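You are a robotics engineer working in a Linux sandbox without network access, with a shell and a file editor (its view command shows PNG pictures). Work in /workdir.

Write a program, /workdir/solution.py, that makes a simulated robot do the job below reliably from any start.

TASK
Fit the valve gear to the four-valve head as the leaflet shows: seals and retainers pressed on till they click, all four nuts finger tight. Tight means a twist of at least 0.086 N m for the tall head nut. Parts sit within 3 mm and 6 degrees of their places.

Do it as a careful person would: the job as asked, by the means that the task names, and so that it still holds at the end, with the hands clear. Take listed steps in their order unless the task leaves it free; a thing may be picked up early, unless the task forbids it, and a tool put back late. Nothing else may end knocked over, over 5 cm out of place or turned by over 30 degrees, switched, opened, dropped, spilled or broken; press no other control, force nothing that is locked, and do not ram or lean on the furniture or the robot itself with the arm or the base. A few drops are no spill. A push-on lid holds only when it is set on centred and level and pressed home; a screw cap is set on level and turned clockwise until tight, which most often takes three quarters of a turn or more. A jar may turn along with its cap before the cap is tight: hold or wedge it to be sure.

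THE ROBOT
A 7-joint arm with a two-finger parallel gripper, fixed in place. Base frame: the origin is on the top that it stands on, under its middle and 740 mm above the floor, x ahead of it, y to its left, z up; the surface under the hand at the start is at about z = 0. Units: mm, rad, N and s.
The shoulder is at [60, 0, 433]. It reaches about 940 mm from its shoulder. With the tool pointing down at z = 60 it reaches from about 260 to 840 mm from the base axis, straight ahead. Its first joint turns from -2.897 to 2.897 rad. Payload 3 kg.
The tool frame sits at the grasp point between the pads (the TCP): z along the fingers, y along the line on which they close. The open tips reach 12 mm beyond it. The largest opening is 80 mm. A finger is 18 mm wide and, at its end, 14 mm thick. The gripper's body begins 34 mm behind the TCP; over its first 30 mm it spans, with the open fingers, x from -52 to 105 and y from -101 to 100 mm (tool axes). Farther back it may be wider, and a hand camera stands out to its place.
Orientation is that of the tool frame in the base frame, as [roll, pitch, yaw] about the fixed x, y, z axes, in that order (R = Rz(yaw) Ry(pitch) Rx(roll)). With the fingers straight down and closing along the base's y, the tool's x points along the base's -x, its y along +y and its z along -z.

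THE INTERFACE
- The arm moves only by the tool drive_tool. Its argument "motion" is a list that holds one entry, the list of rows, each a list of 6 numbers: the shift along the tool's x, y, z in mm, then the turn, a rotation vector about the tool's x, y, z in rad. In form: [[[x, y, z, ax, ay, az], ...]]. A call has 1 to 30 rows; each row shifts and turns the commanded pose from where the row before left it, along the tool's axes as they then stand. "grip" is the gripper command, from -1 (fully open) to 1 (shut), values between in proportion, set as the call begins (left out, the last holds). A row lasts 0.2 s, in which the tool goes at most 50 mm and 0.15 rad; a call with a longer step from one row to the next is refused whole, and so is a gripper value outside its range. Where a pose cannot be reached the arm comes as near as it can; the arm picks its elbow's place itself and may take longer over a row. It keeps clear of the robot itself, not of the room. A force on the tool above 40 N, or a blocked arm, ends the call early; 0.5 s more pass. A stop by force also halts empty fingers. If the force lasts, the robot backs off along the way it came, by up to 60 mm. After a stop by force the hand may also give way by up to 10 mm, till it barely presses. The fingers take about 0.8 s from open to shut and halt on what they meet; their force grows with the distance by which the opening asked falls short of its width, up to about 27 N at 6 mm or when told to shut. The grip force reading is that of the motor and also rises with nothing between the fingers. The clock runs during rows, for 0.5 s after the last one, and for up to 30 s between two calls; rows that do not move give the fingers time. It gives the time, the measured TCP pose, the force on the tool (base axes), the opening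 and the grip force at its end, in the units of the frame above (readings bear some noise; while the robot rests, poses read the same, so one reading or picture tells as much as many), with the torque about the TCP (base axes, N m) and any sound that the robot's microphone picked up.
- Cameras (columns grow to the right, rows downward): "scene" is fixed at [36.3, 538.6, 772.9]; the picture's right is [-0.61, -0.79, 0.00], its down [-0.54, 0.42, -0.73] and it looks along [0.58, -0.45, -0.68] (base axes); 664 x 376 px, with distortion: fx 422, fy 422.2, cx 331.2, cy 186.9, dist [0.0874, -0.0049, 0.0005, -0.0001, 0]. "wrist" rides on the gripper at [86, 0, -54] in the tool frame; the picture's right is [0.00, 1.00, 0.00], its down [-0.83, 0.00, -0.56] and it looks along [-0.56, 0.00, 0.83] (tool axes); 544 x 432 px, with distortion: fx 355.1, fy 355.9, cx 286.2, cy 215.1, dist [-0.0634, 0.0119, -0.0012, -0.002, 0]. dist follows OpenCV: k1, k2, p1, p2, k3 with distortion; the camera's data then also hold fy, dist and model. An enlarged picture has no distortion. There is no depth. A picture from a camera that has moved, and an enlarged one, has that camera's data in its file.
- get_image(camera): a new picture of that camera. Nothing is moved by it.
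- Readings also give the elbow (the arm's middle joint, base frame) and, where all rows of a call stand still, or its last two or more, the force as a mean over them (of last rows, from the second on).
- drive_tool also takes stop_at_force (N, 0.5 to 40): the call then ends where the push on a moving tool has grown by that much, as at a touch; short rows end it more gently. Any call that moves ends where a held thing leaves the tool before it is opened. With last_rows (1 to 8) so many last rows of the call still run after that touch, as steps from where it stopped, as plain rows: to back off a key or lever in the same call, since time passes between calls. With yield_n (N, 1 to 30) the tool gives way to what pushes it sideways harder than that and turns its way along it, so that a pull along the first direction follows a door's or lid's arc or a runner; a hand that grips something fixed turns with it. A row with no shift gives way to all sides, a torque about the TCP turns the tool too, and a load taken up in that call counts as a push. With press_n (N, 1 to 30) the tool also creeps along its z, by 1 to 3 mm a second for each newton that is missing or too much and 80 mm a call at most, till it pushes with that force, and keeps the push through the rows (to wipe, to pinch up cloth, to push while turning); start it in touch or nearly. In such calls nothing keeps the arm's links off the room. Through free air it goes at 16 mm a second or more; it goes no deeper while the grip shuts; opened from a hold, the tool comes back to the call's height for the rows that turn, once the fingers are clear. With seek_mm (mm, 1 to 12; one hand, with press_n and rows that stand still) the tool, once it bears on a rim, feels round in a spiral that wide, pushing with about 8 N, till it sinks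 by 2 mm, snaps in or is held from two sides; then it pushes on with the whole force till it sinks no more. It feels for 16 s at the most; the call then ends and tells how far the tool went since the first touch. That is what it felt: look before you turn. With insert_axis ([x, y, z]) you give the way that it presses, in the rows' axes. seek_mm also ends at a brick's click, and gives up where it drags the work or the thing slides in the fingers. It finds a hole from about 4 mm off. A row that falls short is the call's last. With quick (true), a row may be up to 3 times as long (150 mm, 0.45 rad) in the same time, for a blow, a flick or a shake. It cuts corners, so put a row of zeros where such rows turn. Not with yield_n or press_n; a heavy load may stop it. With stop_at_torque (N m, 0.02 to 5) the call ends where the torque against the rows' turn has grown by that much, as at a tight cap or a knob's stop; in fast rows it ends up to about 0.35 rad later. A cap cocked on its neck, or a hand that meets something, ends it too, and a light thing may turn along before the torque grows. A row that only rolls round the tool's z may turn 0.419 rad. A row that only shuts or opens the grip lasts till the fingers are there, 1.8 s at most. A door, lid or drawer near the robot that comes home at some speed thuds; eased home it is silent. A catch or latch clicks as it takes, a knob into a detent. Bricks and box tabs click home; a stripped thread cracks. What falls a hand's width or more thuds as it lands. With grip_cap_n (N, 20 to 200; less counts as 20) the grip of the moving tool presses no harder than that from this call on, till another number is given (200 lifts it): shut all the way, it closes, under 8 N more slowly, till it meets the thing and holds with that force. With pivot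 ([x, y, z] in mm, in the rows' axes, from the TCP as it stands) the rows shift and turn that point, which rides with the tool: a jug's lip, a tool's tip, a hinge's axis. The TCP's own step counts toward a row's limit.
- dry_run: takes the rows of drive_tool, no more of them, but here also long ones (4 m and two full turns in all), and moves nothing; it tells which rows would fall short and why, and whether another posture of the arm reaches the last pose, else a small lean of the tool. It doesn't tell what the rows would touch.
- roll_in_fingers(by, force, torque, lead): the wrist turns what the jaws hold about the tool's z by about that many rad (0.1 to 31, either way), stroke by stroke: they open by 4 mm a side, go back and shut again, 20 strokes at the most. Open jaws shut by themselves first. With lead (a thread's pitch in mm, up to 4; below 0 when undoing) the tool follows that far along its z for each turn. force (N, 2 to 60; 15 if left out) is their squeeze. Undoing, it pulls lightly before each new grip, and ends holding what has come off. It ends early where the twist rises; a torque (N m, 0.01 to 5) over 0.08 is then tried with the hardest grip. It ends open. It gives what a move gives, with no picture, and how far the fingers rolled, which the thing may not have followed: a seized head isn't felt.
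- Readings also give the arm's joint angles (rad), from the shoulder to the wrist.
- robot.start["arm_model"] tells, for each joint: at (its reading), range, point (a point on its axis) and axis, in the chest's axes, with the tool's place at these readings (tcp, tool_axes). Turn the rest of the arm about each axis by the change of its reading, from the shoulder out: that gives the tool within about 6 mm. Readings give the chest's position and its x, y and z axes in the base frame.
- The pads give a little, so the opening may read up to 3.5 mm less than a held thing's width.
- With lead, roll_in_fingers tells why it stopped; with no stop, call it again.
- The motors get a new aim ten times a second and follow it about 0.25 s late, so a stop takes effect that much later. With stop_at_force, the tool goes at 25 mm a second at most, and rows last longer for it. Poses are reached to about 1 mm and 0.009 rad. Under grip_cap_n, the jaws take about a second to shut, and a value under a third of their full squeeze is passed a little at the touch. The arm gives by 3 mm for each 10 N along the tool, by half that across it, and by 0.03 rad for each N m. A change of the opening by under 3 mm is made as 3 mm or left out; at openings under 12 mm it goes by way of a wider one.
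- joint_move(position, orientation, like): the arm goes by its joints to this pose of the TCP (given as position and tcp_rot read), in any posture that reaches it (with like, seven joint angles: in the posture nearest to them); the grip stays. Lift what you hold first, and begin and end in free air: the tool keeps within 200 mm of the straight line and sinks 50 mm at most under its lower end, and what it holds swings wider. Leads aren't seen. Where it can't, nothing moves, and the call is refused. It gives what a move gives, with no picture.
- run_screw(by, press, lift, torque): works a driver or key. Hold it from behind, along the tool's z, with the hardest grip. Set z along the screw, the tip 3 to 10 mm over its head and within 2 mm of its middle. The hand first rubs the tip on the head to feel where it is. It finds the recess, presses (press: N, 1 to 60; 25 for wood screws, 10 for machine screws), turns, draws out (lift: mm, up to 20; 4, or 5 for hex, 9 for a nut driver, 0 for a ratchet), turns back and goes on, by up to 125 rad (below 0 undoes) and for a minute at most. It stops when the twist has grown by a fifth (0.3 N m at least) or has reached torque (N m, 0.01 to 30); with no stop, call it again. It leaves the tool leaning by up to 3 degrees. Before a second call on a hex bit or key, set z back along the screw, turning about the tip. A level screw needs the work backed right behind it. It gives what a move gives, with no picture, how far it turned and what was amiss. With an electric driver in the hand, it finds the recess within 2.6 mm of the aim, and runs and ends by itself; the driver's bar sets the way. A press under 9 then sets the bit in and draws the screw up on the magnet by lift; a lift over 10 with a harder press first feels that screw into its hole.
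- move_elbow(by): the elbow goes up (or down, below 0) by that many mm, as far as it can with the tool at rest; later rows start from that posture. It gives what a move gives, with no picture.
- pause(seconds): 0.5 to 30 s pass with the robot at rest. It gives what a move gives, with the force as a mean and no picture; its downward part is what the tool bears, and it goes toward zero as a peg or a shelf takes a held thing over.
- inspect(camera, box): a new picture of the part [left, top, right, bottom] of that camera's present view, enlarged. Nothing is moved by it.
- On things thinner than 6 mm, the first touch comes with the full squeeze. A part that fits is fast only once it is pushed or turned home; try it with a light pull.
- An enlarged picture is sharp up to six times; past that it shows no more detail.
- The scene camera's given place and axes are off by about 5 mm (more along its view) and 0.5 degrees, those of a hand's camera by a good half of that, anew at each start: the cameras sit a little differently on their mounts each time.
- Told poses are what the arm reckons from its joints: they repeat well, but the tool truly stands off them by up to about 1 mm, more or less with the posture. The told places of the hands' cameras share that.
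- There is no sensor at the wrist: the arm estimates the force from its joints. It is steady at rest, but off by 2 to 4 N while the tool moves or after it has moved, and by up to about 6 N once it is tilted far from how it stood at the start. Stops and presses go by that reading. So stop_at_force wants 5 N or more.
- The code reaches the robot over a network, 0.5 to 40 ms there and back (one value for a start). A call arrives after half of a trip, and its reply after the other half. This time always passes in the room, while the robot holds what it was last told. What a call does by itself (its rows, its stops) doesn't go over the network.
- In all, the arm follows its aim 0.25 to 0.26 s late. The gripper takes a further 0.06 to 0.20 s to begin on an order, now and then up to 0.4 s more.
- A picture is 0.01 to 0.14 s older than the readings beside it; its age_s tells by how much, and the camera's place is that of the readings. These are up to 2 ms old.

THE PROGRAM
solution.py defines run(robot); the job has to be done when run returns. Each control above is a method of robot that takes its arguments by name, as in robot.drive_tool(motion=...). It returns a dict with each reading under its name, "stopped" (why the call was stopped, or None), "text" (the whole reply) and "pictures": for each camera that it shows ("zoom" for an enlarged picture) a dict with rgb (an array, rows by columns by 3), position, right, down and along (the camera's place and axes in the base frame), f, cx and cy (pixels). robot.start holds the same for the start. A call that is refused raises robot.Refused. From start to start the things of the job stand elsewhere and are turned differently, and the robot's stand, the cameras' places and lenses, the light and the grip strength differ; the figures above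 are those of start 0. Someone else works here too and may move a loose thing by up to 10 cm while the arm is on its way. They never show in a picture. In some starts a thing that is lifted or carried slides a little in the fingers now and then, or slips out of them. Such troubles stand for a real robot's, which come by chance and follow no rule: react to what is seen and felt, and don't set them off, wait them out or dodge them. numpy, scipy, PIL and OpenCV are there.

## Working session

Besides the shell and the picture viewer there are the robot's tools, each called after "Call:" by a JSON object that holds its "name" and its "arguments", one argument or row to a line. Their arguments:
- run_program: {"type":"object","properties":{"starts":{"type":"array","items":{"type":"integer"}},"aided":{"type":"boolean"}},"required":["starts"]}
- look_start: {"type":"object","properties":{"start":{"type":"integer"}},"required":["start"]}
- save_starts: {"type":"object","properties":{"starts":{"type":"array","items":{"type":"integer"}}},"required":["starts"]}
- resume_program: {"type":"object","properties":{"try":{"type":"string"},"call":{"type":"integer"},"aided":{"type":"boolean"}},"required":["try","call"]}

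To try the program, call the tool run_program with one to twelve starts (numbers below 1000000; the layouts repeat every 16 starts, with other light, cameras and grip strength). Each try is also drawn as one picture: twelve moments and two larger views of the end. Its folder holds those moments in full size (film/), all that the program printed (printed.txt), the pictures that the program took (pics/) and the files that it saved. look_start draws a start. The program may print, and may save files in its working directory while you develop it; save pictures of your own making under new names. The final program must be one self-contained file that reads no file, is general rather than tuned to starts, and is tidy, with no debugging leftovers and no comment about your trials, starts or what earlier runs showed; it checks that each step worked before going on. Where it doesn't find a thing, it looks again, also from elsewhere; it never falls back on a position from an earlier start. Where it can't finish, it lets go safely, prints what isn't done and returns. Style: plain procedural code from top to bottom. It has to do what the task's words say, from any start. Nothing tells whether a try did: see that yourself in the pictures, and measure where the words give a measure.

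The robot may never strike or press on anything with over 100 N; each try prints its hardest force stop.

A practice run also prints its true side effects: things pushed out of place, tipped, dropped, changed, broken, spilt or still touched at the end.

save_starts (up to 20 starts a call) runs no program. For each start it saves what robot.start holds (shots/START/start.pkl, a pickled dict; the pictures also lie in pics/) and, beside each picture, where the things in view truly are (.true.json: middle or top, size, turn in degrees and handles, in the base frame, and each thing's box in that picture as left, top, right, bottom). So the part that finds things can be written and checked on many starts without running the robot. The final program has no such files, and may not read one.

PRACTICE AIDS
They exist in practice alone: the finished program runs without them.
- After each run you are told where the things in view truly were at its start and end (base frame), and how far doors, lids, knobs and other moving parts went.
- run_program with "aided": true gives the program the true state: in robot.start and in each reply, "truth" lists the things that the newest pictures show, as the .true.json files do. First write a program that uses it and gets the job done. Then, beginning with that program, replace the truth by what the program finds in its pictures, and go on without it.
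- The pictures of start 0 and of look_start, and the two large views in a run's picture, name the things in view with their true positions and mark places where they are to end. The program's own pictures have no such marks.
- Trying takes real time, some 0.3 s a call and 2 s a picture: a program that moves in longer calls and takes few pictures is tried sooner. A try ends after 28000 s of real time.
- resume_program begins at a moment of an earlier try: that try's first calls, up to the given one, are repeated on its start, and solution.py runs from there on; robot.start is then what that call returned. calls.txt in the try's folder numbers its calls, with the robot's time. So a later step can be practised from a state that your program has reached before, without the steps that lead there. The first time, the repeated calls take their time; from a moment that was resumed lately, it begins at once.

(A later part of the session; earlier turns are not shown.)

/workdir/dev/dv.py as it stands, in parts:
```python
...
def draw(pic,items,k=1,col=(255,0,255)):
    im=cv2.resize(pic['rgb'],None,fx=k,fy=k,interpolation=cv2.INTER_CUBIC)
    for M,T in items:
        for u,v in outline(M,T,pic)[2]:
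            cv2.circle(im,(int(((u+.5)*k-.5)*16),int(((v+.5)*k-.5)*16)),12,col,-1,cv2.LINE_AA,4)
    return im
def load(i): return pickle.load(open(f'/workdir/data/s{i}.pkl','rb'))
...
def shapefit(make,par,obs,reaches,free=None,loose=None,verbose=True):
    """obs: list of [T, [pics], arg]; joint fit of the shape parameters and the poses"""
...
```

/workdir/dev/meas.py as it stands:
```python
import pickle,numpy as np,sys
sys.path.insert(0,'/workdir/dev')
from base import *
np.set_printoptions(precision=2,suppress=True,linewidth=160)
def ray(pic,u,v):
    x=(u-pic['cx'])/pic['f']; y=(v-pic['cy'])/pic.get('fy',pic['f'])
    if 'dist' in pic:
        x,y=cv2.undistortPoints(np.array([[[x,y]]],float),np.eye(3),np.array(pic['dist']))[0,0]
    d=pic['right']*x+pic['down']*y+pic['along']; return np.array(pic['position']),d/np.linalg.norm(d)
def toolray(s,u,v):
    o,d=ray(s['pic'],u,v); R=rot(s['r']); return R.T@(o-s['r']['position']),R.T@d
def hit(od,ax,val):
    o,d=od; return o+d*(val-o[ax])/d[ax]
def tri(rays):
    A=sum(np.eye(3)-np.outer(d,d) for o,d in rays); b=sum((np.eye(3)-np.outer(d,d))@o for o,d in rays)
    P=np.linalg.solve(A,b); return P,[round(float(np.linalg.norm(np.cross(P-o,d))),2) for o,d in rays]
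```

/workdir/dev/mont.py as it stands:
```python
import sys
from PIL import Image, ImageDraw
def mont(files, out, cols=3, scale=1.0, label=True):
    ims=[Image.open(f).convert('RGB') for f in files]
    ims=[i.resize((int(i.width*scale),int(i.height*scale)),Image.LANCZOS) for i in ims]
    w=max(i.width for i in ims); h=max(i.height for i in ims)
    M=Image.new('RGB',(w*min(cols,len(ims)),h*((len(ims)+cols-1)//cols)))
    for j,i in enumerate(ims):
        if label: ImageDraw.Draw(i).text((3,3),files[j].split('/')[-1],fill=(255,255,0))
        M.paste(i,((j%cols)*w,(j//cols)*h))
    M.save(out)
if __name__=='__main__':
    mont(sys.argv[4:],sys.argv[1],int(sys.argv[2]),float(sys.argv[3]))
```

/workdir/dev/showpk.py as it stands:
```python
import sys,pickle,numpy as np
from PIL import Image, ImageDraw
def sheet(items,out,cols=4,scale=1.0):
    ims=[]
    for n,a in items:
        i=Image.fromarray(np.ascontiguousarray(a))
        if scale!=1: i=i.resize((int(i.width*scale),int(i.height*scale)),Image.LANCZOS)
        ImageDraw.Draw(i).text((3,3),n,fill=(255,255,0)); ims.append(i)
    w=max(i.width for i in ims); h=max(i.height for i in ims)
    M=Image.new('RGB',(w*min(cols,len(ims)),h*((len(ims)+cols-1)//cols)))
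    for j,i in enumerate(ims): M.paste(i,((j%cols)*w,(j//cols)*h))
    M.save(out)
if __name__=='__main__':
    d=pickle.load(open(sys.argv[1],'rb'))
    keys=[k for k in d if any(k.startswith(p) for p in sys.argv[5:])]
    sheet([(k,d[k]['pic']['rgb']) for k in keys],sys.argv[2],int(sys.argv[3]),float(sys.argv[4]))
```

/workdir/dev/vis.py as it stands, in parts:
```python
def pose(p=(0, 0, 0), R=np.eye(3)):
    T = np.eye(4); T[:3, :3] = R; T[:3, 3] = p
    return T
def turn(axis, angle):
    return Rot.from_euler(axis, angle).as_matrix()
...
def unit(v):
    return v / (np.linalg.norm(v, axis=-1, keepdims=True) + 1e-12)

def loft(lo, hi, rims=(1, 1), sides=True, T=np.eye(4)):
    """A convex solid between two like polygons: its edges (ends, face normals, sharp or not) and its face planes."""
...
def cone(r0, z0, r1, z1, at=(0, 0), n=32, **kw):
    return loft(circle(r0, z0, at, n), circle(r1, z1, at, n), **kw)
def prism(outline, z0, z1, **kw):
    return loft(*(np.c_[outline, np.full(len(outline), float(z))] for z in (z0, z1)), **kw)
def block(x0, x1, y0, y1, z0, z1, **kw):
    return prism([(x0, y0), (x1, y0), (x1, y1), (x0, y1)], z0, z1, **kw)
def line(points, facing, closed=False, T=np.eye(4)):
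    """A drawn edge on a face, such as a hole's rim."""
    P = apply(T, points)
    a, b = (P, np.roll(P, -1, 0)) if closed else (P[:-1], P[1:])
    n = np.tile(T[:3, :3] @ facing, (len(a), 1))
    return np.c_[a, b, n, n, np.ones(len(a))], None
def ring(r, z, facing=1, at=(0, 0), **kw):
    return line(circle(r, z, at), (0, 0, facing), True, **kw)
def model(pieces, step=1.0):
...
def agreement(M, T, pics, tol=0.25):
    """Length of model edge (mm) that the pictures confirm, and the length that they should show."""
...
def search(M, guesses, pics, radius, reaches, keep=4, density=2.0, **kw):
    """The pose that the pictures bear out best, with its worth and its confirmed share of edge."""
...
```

View /tmp/m.png

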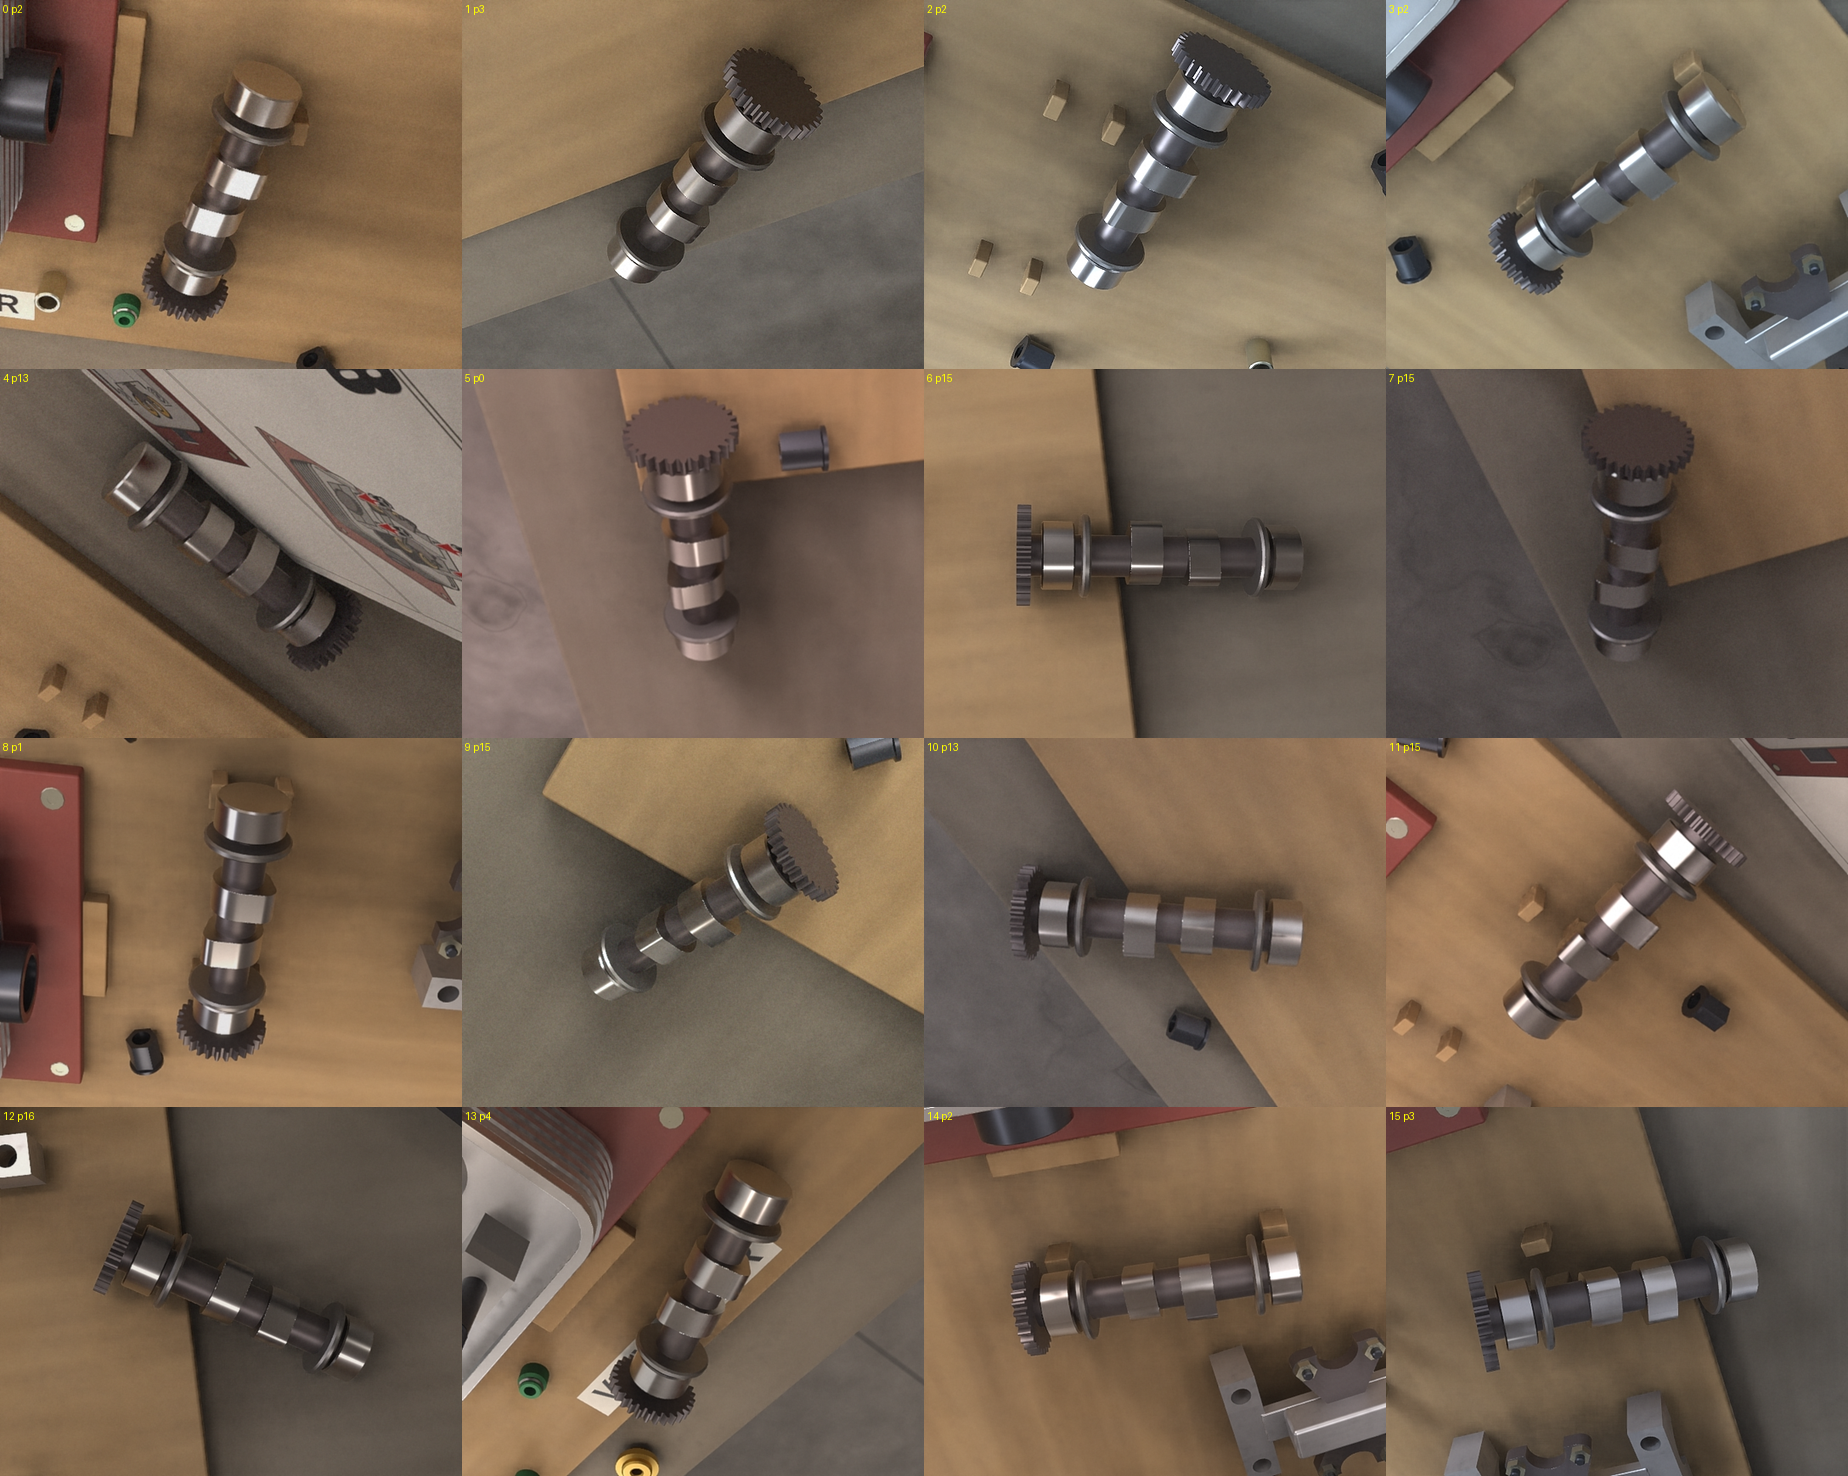

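```bash
cd /workdir && ls runs; ls runs/00[1-4]_start0 runs/00[1-4]_start0/pics | head -80
```

```text
002_start1
003_start0
004_start0
005_start0
006_start0
007_start0
007_start1
007_start2
007_start3
008_start10
008_start11
008_start12
008_start13
008_start14
008_start15
008_start4
008_start5
008_start6
008_start7
008_start8
008_start9
runs/003_start0:
calls.txt
film
film.png
pics
printed.txt
solution.py

runs/003_start0/pics:
000_scene.json
000_scene.png
000_wrist.json
000_wrist.png
001_zoom.json
001_zoom.png
002_zoom.json
002_zoom.png
003_zoom.json
003_zoom.png
004_zoom.json
004_zoom.png
005_zoom.json
005_zoom.png
006_zoom.json
006_zoom.png
007_zoom.json
007_zoom.png
008_zoom.json
008_zoom.png
009_zoom.json
009_zoom.png
010_zoom.json
010_zoom.png
013_wrist.json
013_wrist.png
016_wrist.json
016_wrist.png
017_zoom.json
017_zoom.png
018_zoom.json
018_zoom.png
019_zoom.json
019_zoom.png
020_zoom.json
020_zoom.png
021_zoom.json
021_zoom.png
022_zoom.json
022_zoom.png
023_zoom.json
023_zoom.png
024_zoom.json
024_zoom.png
025_zoom.json
025_zoom.png
026_zoom.json
026_zoom.png
027_zoom.json
027_zoom.png
028_zoom.json
028_zoom.png

runs/004_start0:
calls.txt
film
film.png
pics
printed.txt
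solution.py

runs/004_start0/pics:
000_scene.json
000_scene.png
000_wrist.json
000_wrist.png
005_zoom.json
005_zoom.png
006_zoom.json
006_zoom.png
007_zoom.json
```

```bash
cd /workdir && python3 dev/mont.py /tmp/m.png 6 0.4 runs/004_start0/pics/*zoom.png runs/003_start0/pics/0{17,18,19,20,21,22,23,24,25,26,27,28}_zoom.png
```

```text
(no output)
```

View /tmp/m.png

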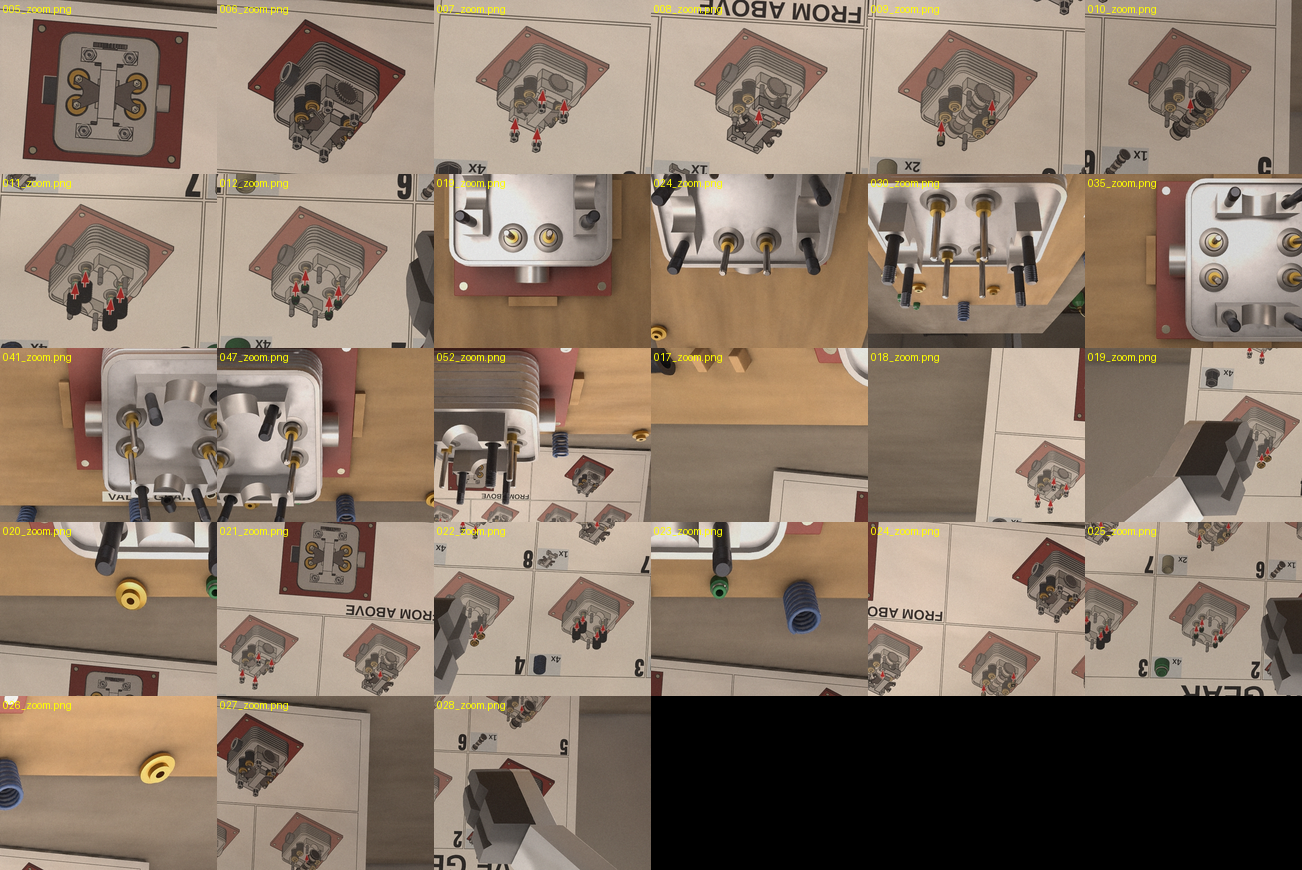

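```bash
cd /workdir && python3 - <<'E'
import sys; sys.path.insert(0,'dev')
from showpk import sheet
import numpy as np, cv2
from PIL import Image
it=[]
for n in ('010','009','008','006','005','007'):
    a=np.array(Image.open(f'runs/004_start0/pics/{n}_zoom.png').convert('RGB'))[::-1,::-1]
    a=a[20:400,70:480]; a=np.clip((a.astype(float)/a.max())**0.8*255,0,255).astype(np.uint8)
    it.append((n,cv2.resize(a,None,fx=1.5,fy=1.5,interpolation=cv2.INTER_CUBIC)))
sheet(it,'/tmp/m.png',3)
E
```

```text
(no output)
```

View /tmp/m.png

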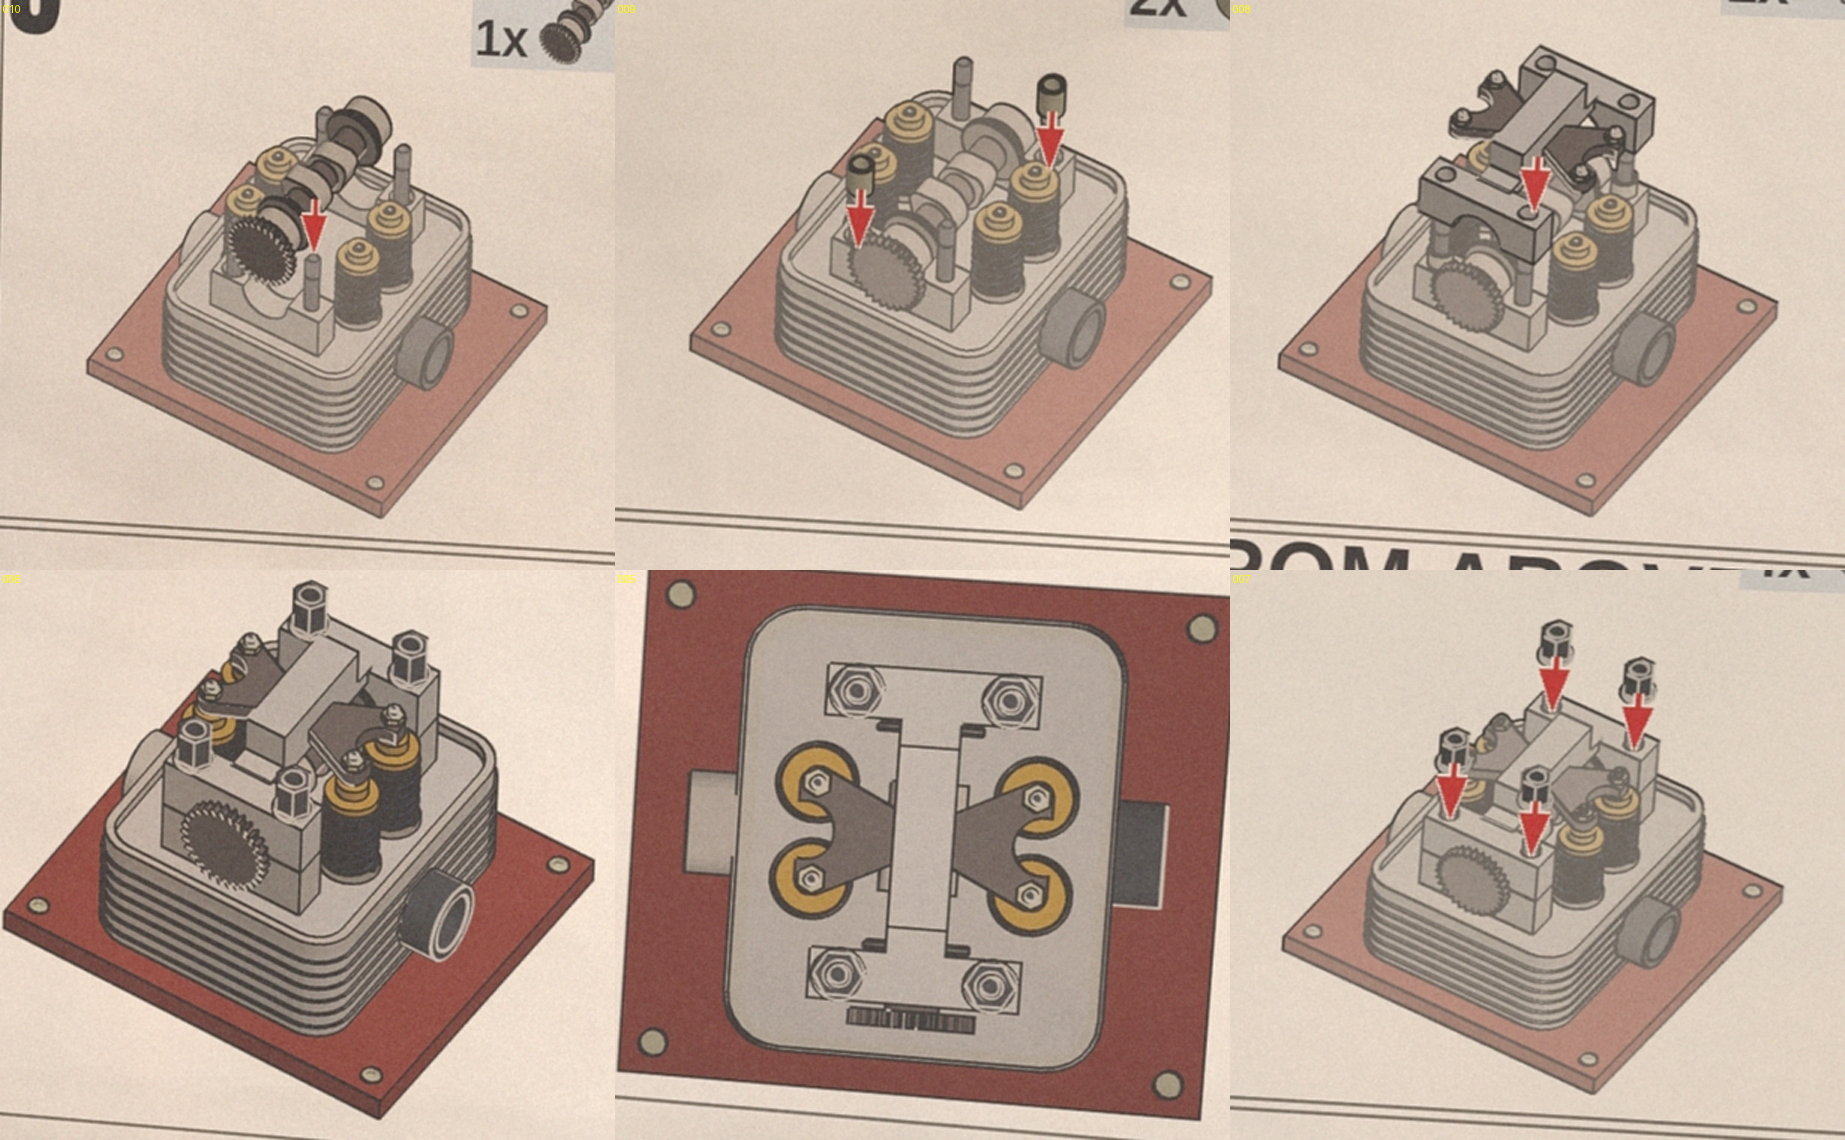

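```bash
cd /workdir/dev && cat > t_big.py <<'E'
from dv import *
Y=pose(R=turn('x',-np.pi/2))   # local z -> +y, local y -> -z
def lobe(p,a):
    t=np.linspace(p['lt'],2*np.pi-p['lt'],17); u=np.linspace(-p['lt'],p['lt'],6)
    o=np.r_[np.c_[p['lb']*np.cos(t),p['lb']*np.sin(t)],np.c_[p['ld']+p['ln']*np.cos(u),p['ln']*np.sin(u)]]
    return o@np.array([[np.cos(a),np.sin(a)],[-np.sin(a),np.cos(a)]])
def cam(p,lobes=1):
    o=[cone(p['s'],-p['g0'],p['s'],p['j0'],rims=(0,0),T=Y),cone(p['gr'],-p['g1'],p['gr'],-p['g0'],T=Y)]
    for s in(-1,1):
        o+=[cone(p['jr'],s*p['j0'],p['jr'],s*p['j1'],T=Y),cone(p['fr'],s*p['f0'],p['fr'],s*p['f1'],T=Y)]
        if lobes: o.append(prism(lobe(p,-np.pi/2+(p['a1'] if s>0 else p['a2'])),s*p['l0'],s*p['l1'],T=Y))
        else: o.append(cone(p['lb'],s*p['l0'],p['lb'],s*p['l1'],T=Y))
    return model(o,1.0)
PC=dict(s=8,g0=54,g1=59,gr=17,jr=12.5,j0=38,j1=50,fr=15,f0=32.5,f1=35,l0=5,l1=17,lb=10.5,ld=9,ln=5,lt=0.92,a1=0.7,a2=-0.7)
def car(p,_=0):
    o=[block(-p['bx'],p['bx'],-p['by'],p['by'],p['pz'],p['bz'],rims=(0,1)),block(-p['px'],p['px'],-p['py'],p['py'],p['pz0'],p['pz'],rims=(0,1))]
    for s in(-1,1):
        o.append(block(-p['cx'],p['cx'],s*p['c0'],s*p['c1'],0,p['cz']))
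        o.append(loft(*[[(s*p['rx0'],-p['ry0'],z),(s*p['rx1'],-p['ry1'],z),(s*p['rx1'],p['ry1'],z),(s*p['rx0'],p['ry0'],z)] for z in(p['rz0'],p['rz1'])],rims=(0,0),sides=False))
        for t in(-1,1):
            o+=[ring(p['h'],p['cz'],at=(23*t,44*s)),cone(p['nr'],p['rz1'],p['nr'],p['nz'],(s*p['nx'],t*p['ny']),n=6,rims=(0,1)),cone(p['sr'],p['nz'],p['sr'],p['sz'],(s*p['nx'],t*p['ny']),n=16,rims=(0,1)),
                line([(s*p['rx0'],t*p['ry0'],p['rz1']),(s*p['rx1'],t*p['ry1'],p['rz1'])],(0,0,1))]
    return model(o,1.0)
PR=dict(bx=9,by=27,bz=40,px=8.5,py=37,pz0=18,pz=26,cx=32,c0=36,c1=52,cz=20,rx0=9,ry0=8.5,rx1=30,ry1=18.5,rz0=23,rz1=29,h=4.5,nr=4.6,nz=32,nx=33,ny=15,sr=2.2,sz=35)
if __name__=='__main__':
  L=pickle.load(open('../data/parts.pkl','rb')); ims=[]
  if sys.argv[1]=='cam':
    p=PC; M=cam(p,0); obs=[]
    for i,k,t,pic in L:
        if t['name']!='camshaft' or k[0]!='p': continue
        G=[]
        for a in np.arange(72)*np.pi/36:
          for b in(-.15,0,.15):
            R=turn('z',a)@turn('x',b); G.append(pose(np.add(t['centre'],(0,0,.7))+R[:,1]*4.5,R))
        s,f,T=search(M,G,[pic],6,[1.5,1,.7,.5,.3],keep=5,density=2,loose=(3,3,1,.2,.2,.2))
        print(i,t['tilt'],round(f,2),T[:3,3],np.degrees(np.arcsin(T[2,1])).round(1)); obs.append([T,[pic],0,t,i])
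    O=[o[:3] for o in obs]
    shapefit(cam,p,O,[1,.7,.5,.4,.3,.3],free='s g0 g1 gr jr j0 j1 fr f0 f1 l0 l1'.split(),loose=(1,1,.1,.02,.02,.02))
    pickle.dump((p,[(o[0],o[1][0],q[3],q[4]) for o,q in zip(O,obs)]),open('../data/cam.pkl','wb'))
    M=cam(p,0); sheet([('',draw(o[1][0],[(M,o[0])],1.5)) for o in (O[6],O[8],O[14],O[10])],'/tmp/m.png',2)
  else:
    p=PR; M=car(p); obs=[]
    for i,k,t,pic in L:
        if t['name']!='rocker carrier' or t['tilt']>0: continue
        s,f,T=search(M,[pose(np.add(t['centre'],(0,0,.7-20)),turn('z',np.radians(t['yaw'])))],[pic],4,[1,.7,.5,.3],keep=1,density=2,loose=(2,2,.2,.003,.003,.02))
        print(i,round(f,2),T[:3,3],t['centre']); obs.append([T,[pic],0])
    shapefit(car,p,obs,[2,1.5,1.5,1,1,.7,.5,.4,.3,.3],free=[k for k in p if k not in('pz0','rz0','rx0','rx1')],loose=(.3,.3,.05,.002,.002,.005))
    M=car(p); sheet([('',draw(o[1][0],[(M,o[0])],1.5)) for o in (obs[0],obs[2],obs[5],obs[8])],'/tmp/m2.png',2)
E
python3 t_big.py cam & python3 t_big.py car; wait
```

```text
0 0.39 [275.358 -40.057  12.718] [275.0, -40.0, 32.0]
0 0.43 [273.615 -37.413  12.954] [275.0, -40.0, 32.0]
1 0.39 [176.387 260.429  12.621] [175.0, 260.0, 32.0]
3 0.35 [173.732 209.436  13.023] [175.0, 210.0, 32.0]
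4 0.46 [ 209.833 -173.652   13.162] [210.0, -175.0, 32.0]
5 0.39 [256.758 154.052  12.668] [254.0, 154.0, 32.0]
7 0.36 [ 160.26  -173.804   12.963] [160.0, -175.0, 32.0]
8 0.4 [225.663 209.332  12.607] [225.0, 210.0, 32.0]
9 0.45 [258.11  -36.81   12.933] [260.0, -40.0, 32.0]
10 0.31 [695.085 398.086  12.654] [696.0, 400.0, 32.0]
10 0.43 [695.57  398.453  12.711] [696.0, 400.0, 32.0]
11 0.45 [311.12  -18.032  12.872] [312.0, -19.0, 32.0]
15 0.37 [226.939 210.35   12.757] [225.0, 210.0, 32.0]
bx=8.53(0.01) by=27.65(0.01) bz=38.84(0.02) px=8.52(0.01) py=37.28(0.02) pz=23.73(0.02) cx=31.97(0.01) c0=35.85(0.01) c1=51.95(0.01) cz=22.80(0.02) ry0=8.67(0.03) ry1=19.16(0.02) rz1=28.69(0.02) h=4.47(0.01) nr=4.53(0.01) nz=31.81(0.03) nx=32.91(0.01) ny=14.99(0.01) sr=2.19(0.01) sz=34.16(0.02)
0 3 0.47 [402.66   43.806  33.609] 1.8
1 101 0.56 [267.533 468.502  22.81 ] -10.4
2 11 0.55 [356.585 144.066  29.451] -1.3
3 0 0.5 [290.266 224.959  34.775] -0.1
4 169 0.54 [  79.108 -298.234   16.594] -0.5
5 15 0.38 [116.661 342.879  21.766] -10.2
6 15 0.6 [267.125 170.414  21.924] -11.0
7 15 0.41 [ 368.082 -117.144   22.059] -10.4
8 0 0.5 [339.218 224.631  35.449] 0.2
9 15 0.52 [294.189 183.186  22.688] -10.4
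10 95 0.58 [762.553 198.712  23.81 ] 6.4
11 11 0.44 [ 275.803 -187.977   34.444] -10.5
12 15 0.61 [238.678 147.081  21.264] -10.7
13 11 0.51 [455.416 331.204  28.358] -0.9
14 0 0.55 [290.337 175.428  34.948] 0.2
15 17 0.59 [323.864 152.831  27.772] -15.1
s=7.92(0.01) g0=53.87(0.02) g1=58.97(0.02) gr=17.00(0.02) jr=12.67(0.01) j0=38.33(0.02) j1=49.70(0.01) fr=15.03(0.01) f0=32.24(0.01) f1=35.29(0.01) l0=4.88(0.01) l1=17.08(0.01)
```

View /tmp/m.png

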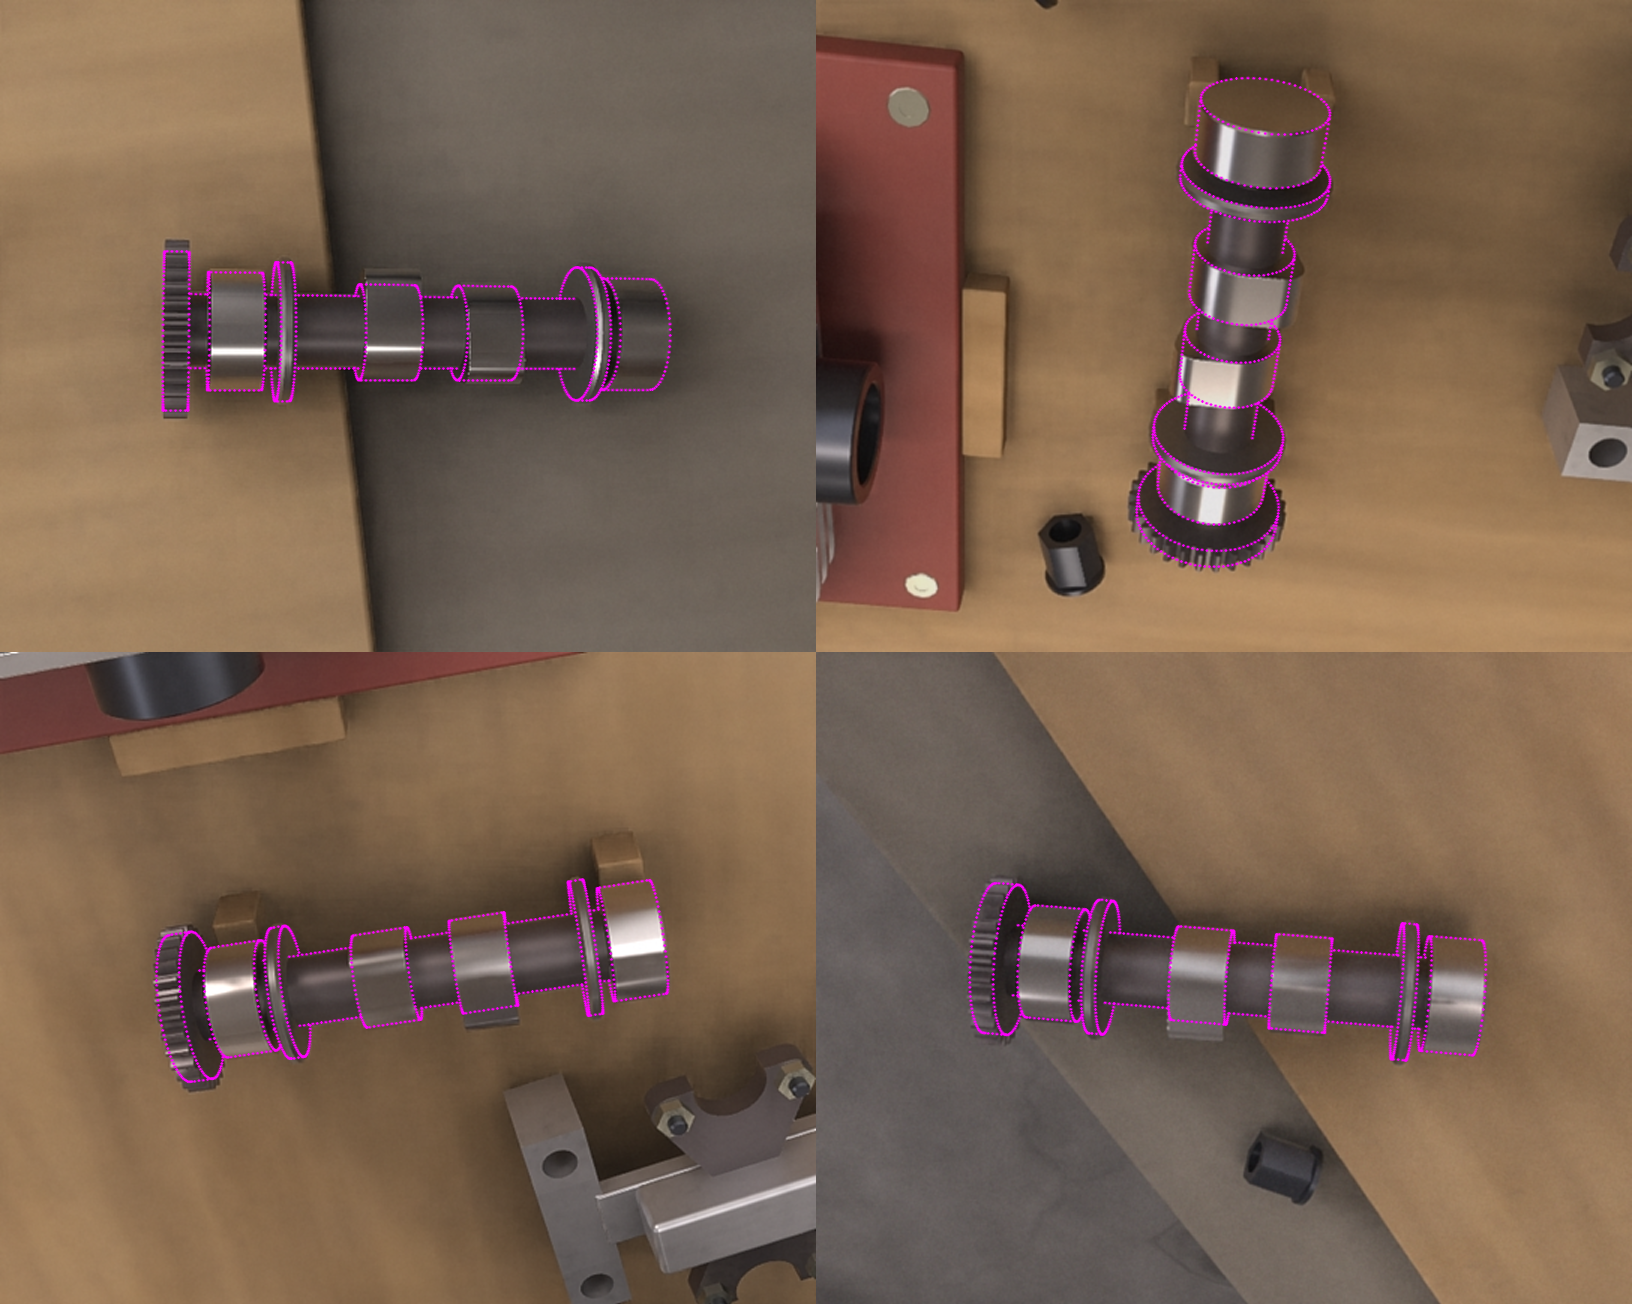

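View /tmp/m2.png

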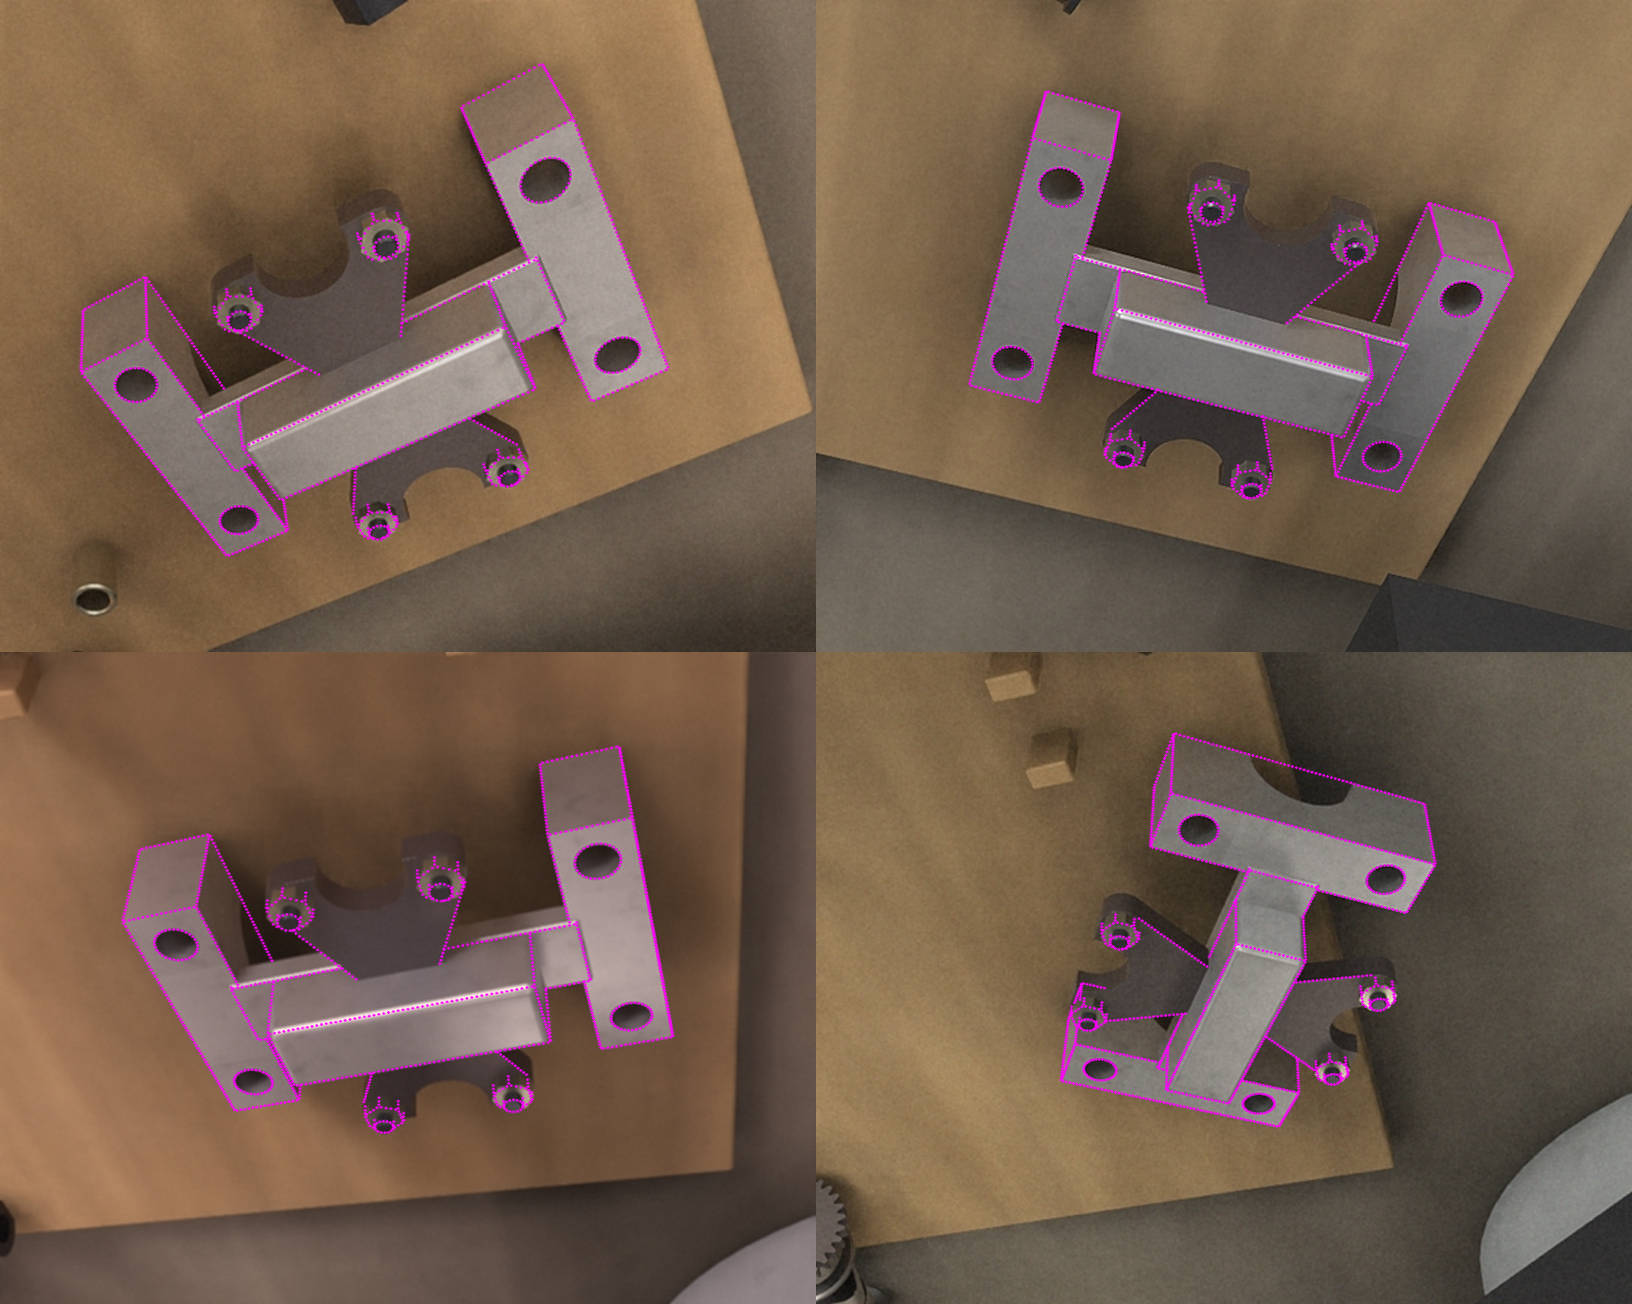

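```bash
cd /workdir/dev && cat > t_lobe.py <<'E'
from t_big import *
p,O=pickle.load(open('../data/cam.pkl','rb'))
def level(T):
    y=T[:3,1]; x=unit(np.cross(y,[0,0,1])); return pose(T[:3,3],np.c_[x,y,np.cross(x,y)])
obs=[[level(T),[pic],1] for T,pic,t,i in O if i in(3,8,14)]
best=[]
for a in np.arange(.3,1.4,.1):
  for ld in(7,9,11):
    q=dict(p,a1=a,a2=-a,ld=ld,lb=10.8); M=cam(q); best.append((sum(np.divide(*agreement(M,o[0],o[1],.4)) for o in obs),a,ld))
print(sorted(best)[-4:]); _,a,ld=max(best)
p.update(a1=a,a2=-a,ld=ld,lb=10.8)
shapefit(cam,p,obs,[1,.7,.5,.4,.3,.3],free='lb ld ln a1 a2'.split(),loose=(.3,.3,.1,.002,.002,.002))
for it in range(2):
  p['lt']=np.arccos((p['lb']-p['ln'])/p['ld'])
  M=cam(p); obs2=[]
  for T,pic,t,i in O:
    T=level(T); sc=[agreement(M,T@pose(R=turn('y',a)),[pic],.4) for a in np.radians(np.arange(0,360,5))]
    sc=np.array([f-.4*n for f,n in sc]); a=np.radians(5*sc.argmax())
    T2=fit(M,T@pose(R=turn('y',a)),[pic],[.7,.5,.3,.3],(1,1,1,.03,.1,.03),T[:3,:3])
    r=np.degrees(Rot.from_matrix(level(T2)[:3,:3].T@T2[:3,:3]).as_rotvec()[1])
    if it: print(i,t['tilt'],round(r,1),round(np.degrees(np.arccos(T2[2,2])),1),np.round(np.sort(sc)[[-1,-6,-36]]),round(np.divide(*agreement(M,T2,[pic],.3)),2))
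    obs2.append([T2,[pic],1])
  shapefit(cam,p,obs2,[.5,.4,.3,.3],free='lb ld ln a1 a2 jr fr'.split(),loose=(.3,.3,.1,.002,.02,.002))
M=cam(p); sheet([('',draw(o[1][0],[(M,o[0])],1.3)) for o in (obs2[1],obs2[8],obs2[14],obs2[10])],'/tmp/m.png',2)
E
python3 t_lobe.py
```

```text
[(np.float64(1.9333932172721684), np.float64(0.7000000000000002), 9), (np.float64(1.9539767917981088), np.float64(0.8000000000000003), 9), (np.float64(1.959549503265925), np.float64(1.0000000000000002), 9), (np.float64(1.9798881551318077), np.float64(0.9000000000000001), 9)]
lb=10.93(0.02) ld=10.09(0.24) ln=4.38(0.21) a1=0.89(0.01) a2=-0.90(0.01)
lb=10.95(0.01) ld=9.60(0.09) ln=4.83(0.08) a1=0.90(0.00) a2=-0.91(0.00) jr=12.84(0.01) fr=15.11(0.01)
0 3 -0.2 3.2 [91. 74. 62.] 0.62
1 101 -100.4 100.2 [206. 185. 157.] 0.69
2 11 -10.4 10.5 [223. 189. 166.] 0.7
3 0 -0.1 0.2 [181. 156. 132.] 0.65
4 169 166.9 166.9 [183. 169. 150.] 0.65
5 15 -11.1 15.1 [96. 54. 37.] 0.53
6 15 -15.3 18.3 [202. 191. 170.] 0.68
7 15 11.2 15.3 [95. 59. 48.] 0.54
8 0 -0.2 0.3 [175. 135. 119.] 0.64
9 15 -11.0 15.1 [167. 143. 122.] 0.62
10 95 93.1 93.1 [190. 185. 164.] 0.66
11 11 4.3 11.9 [125. 116.  85.] 0.58
12 15 -13.4 16.7 [184. 171. 158.] 0.66
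13 11 -11.3 11.3 [205. 172. 152.] 0.68
14 0 0.7 0.7 [187. 180. 156.] 0.65
15 17 -5.7 17.1 [244. 233. 206.] 0.76
lb=10.98(0.01) ld=9.58(0.09) ln=4.87(0.08) a1=0.90(0.00) a2=-0.91(0.00) jr=12.88(0.01) fr=15.14(0.01)
```

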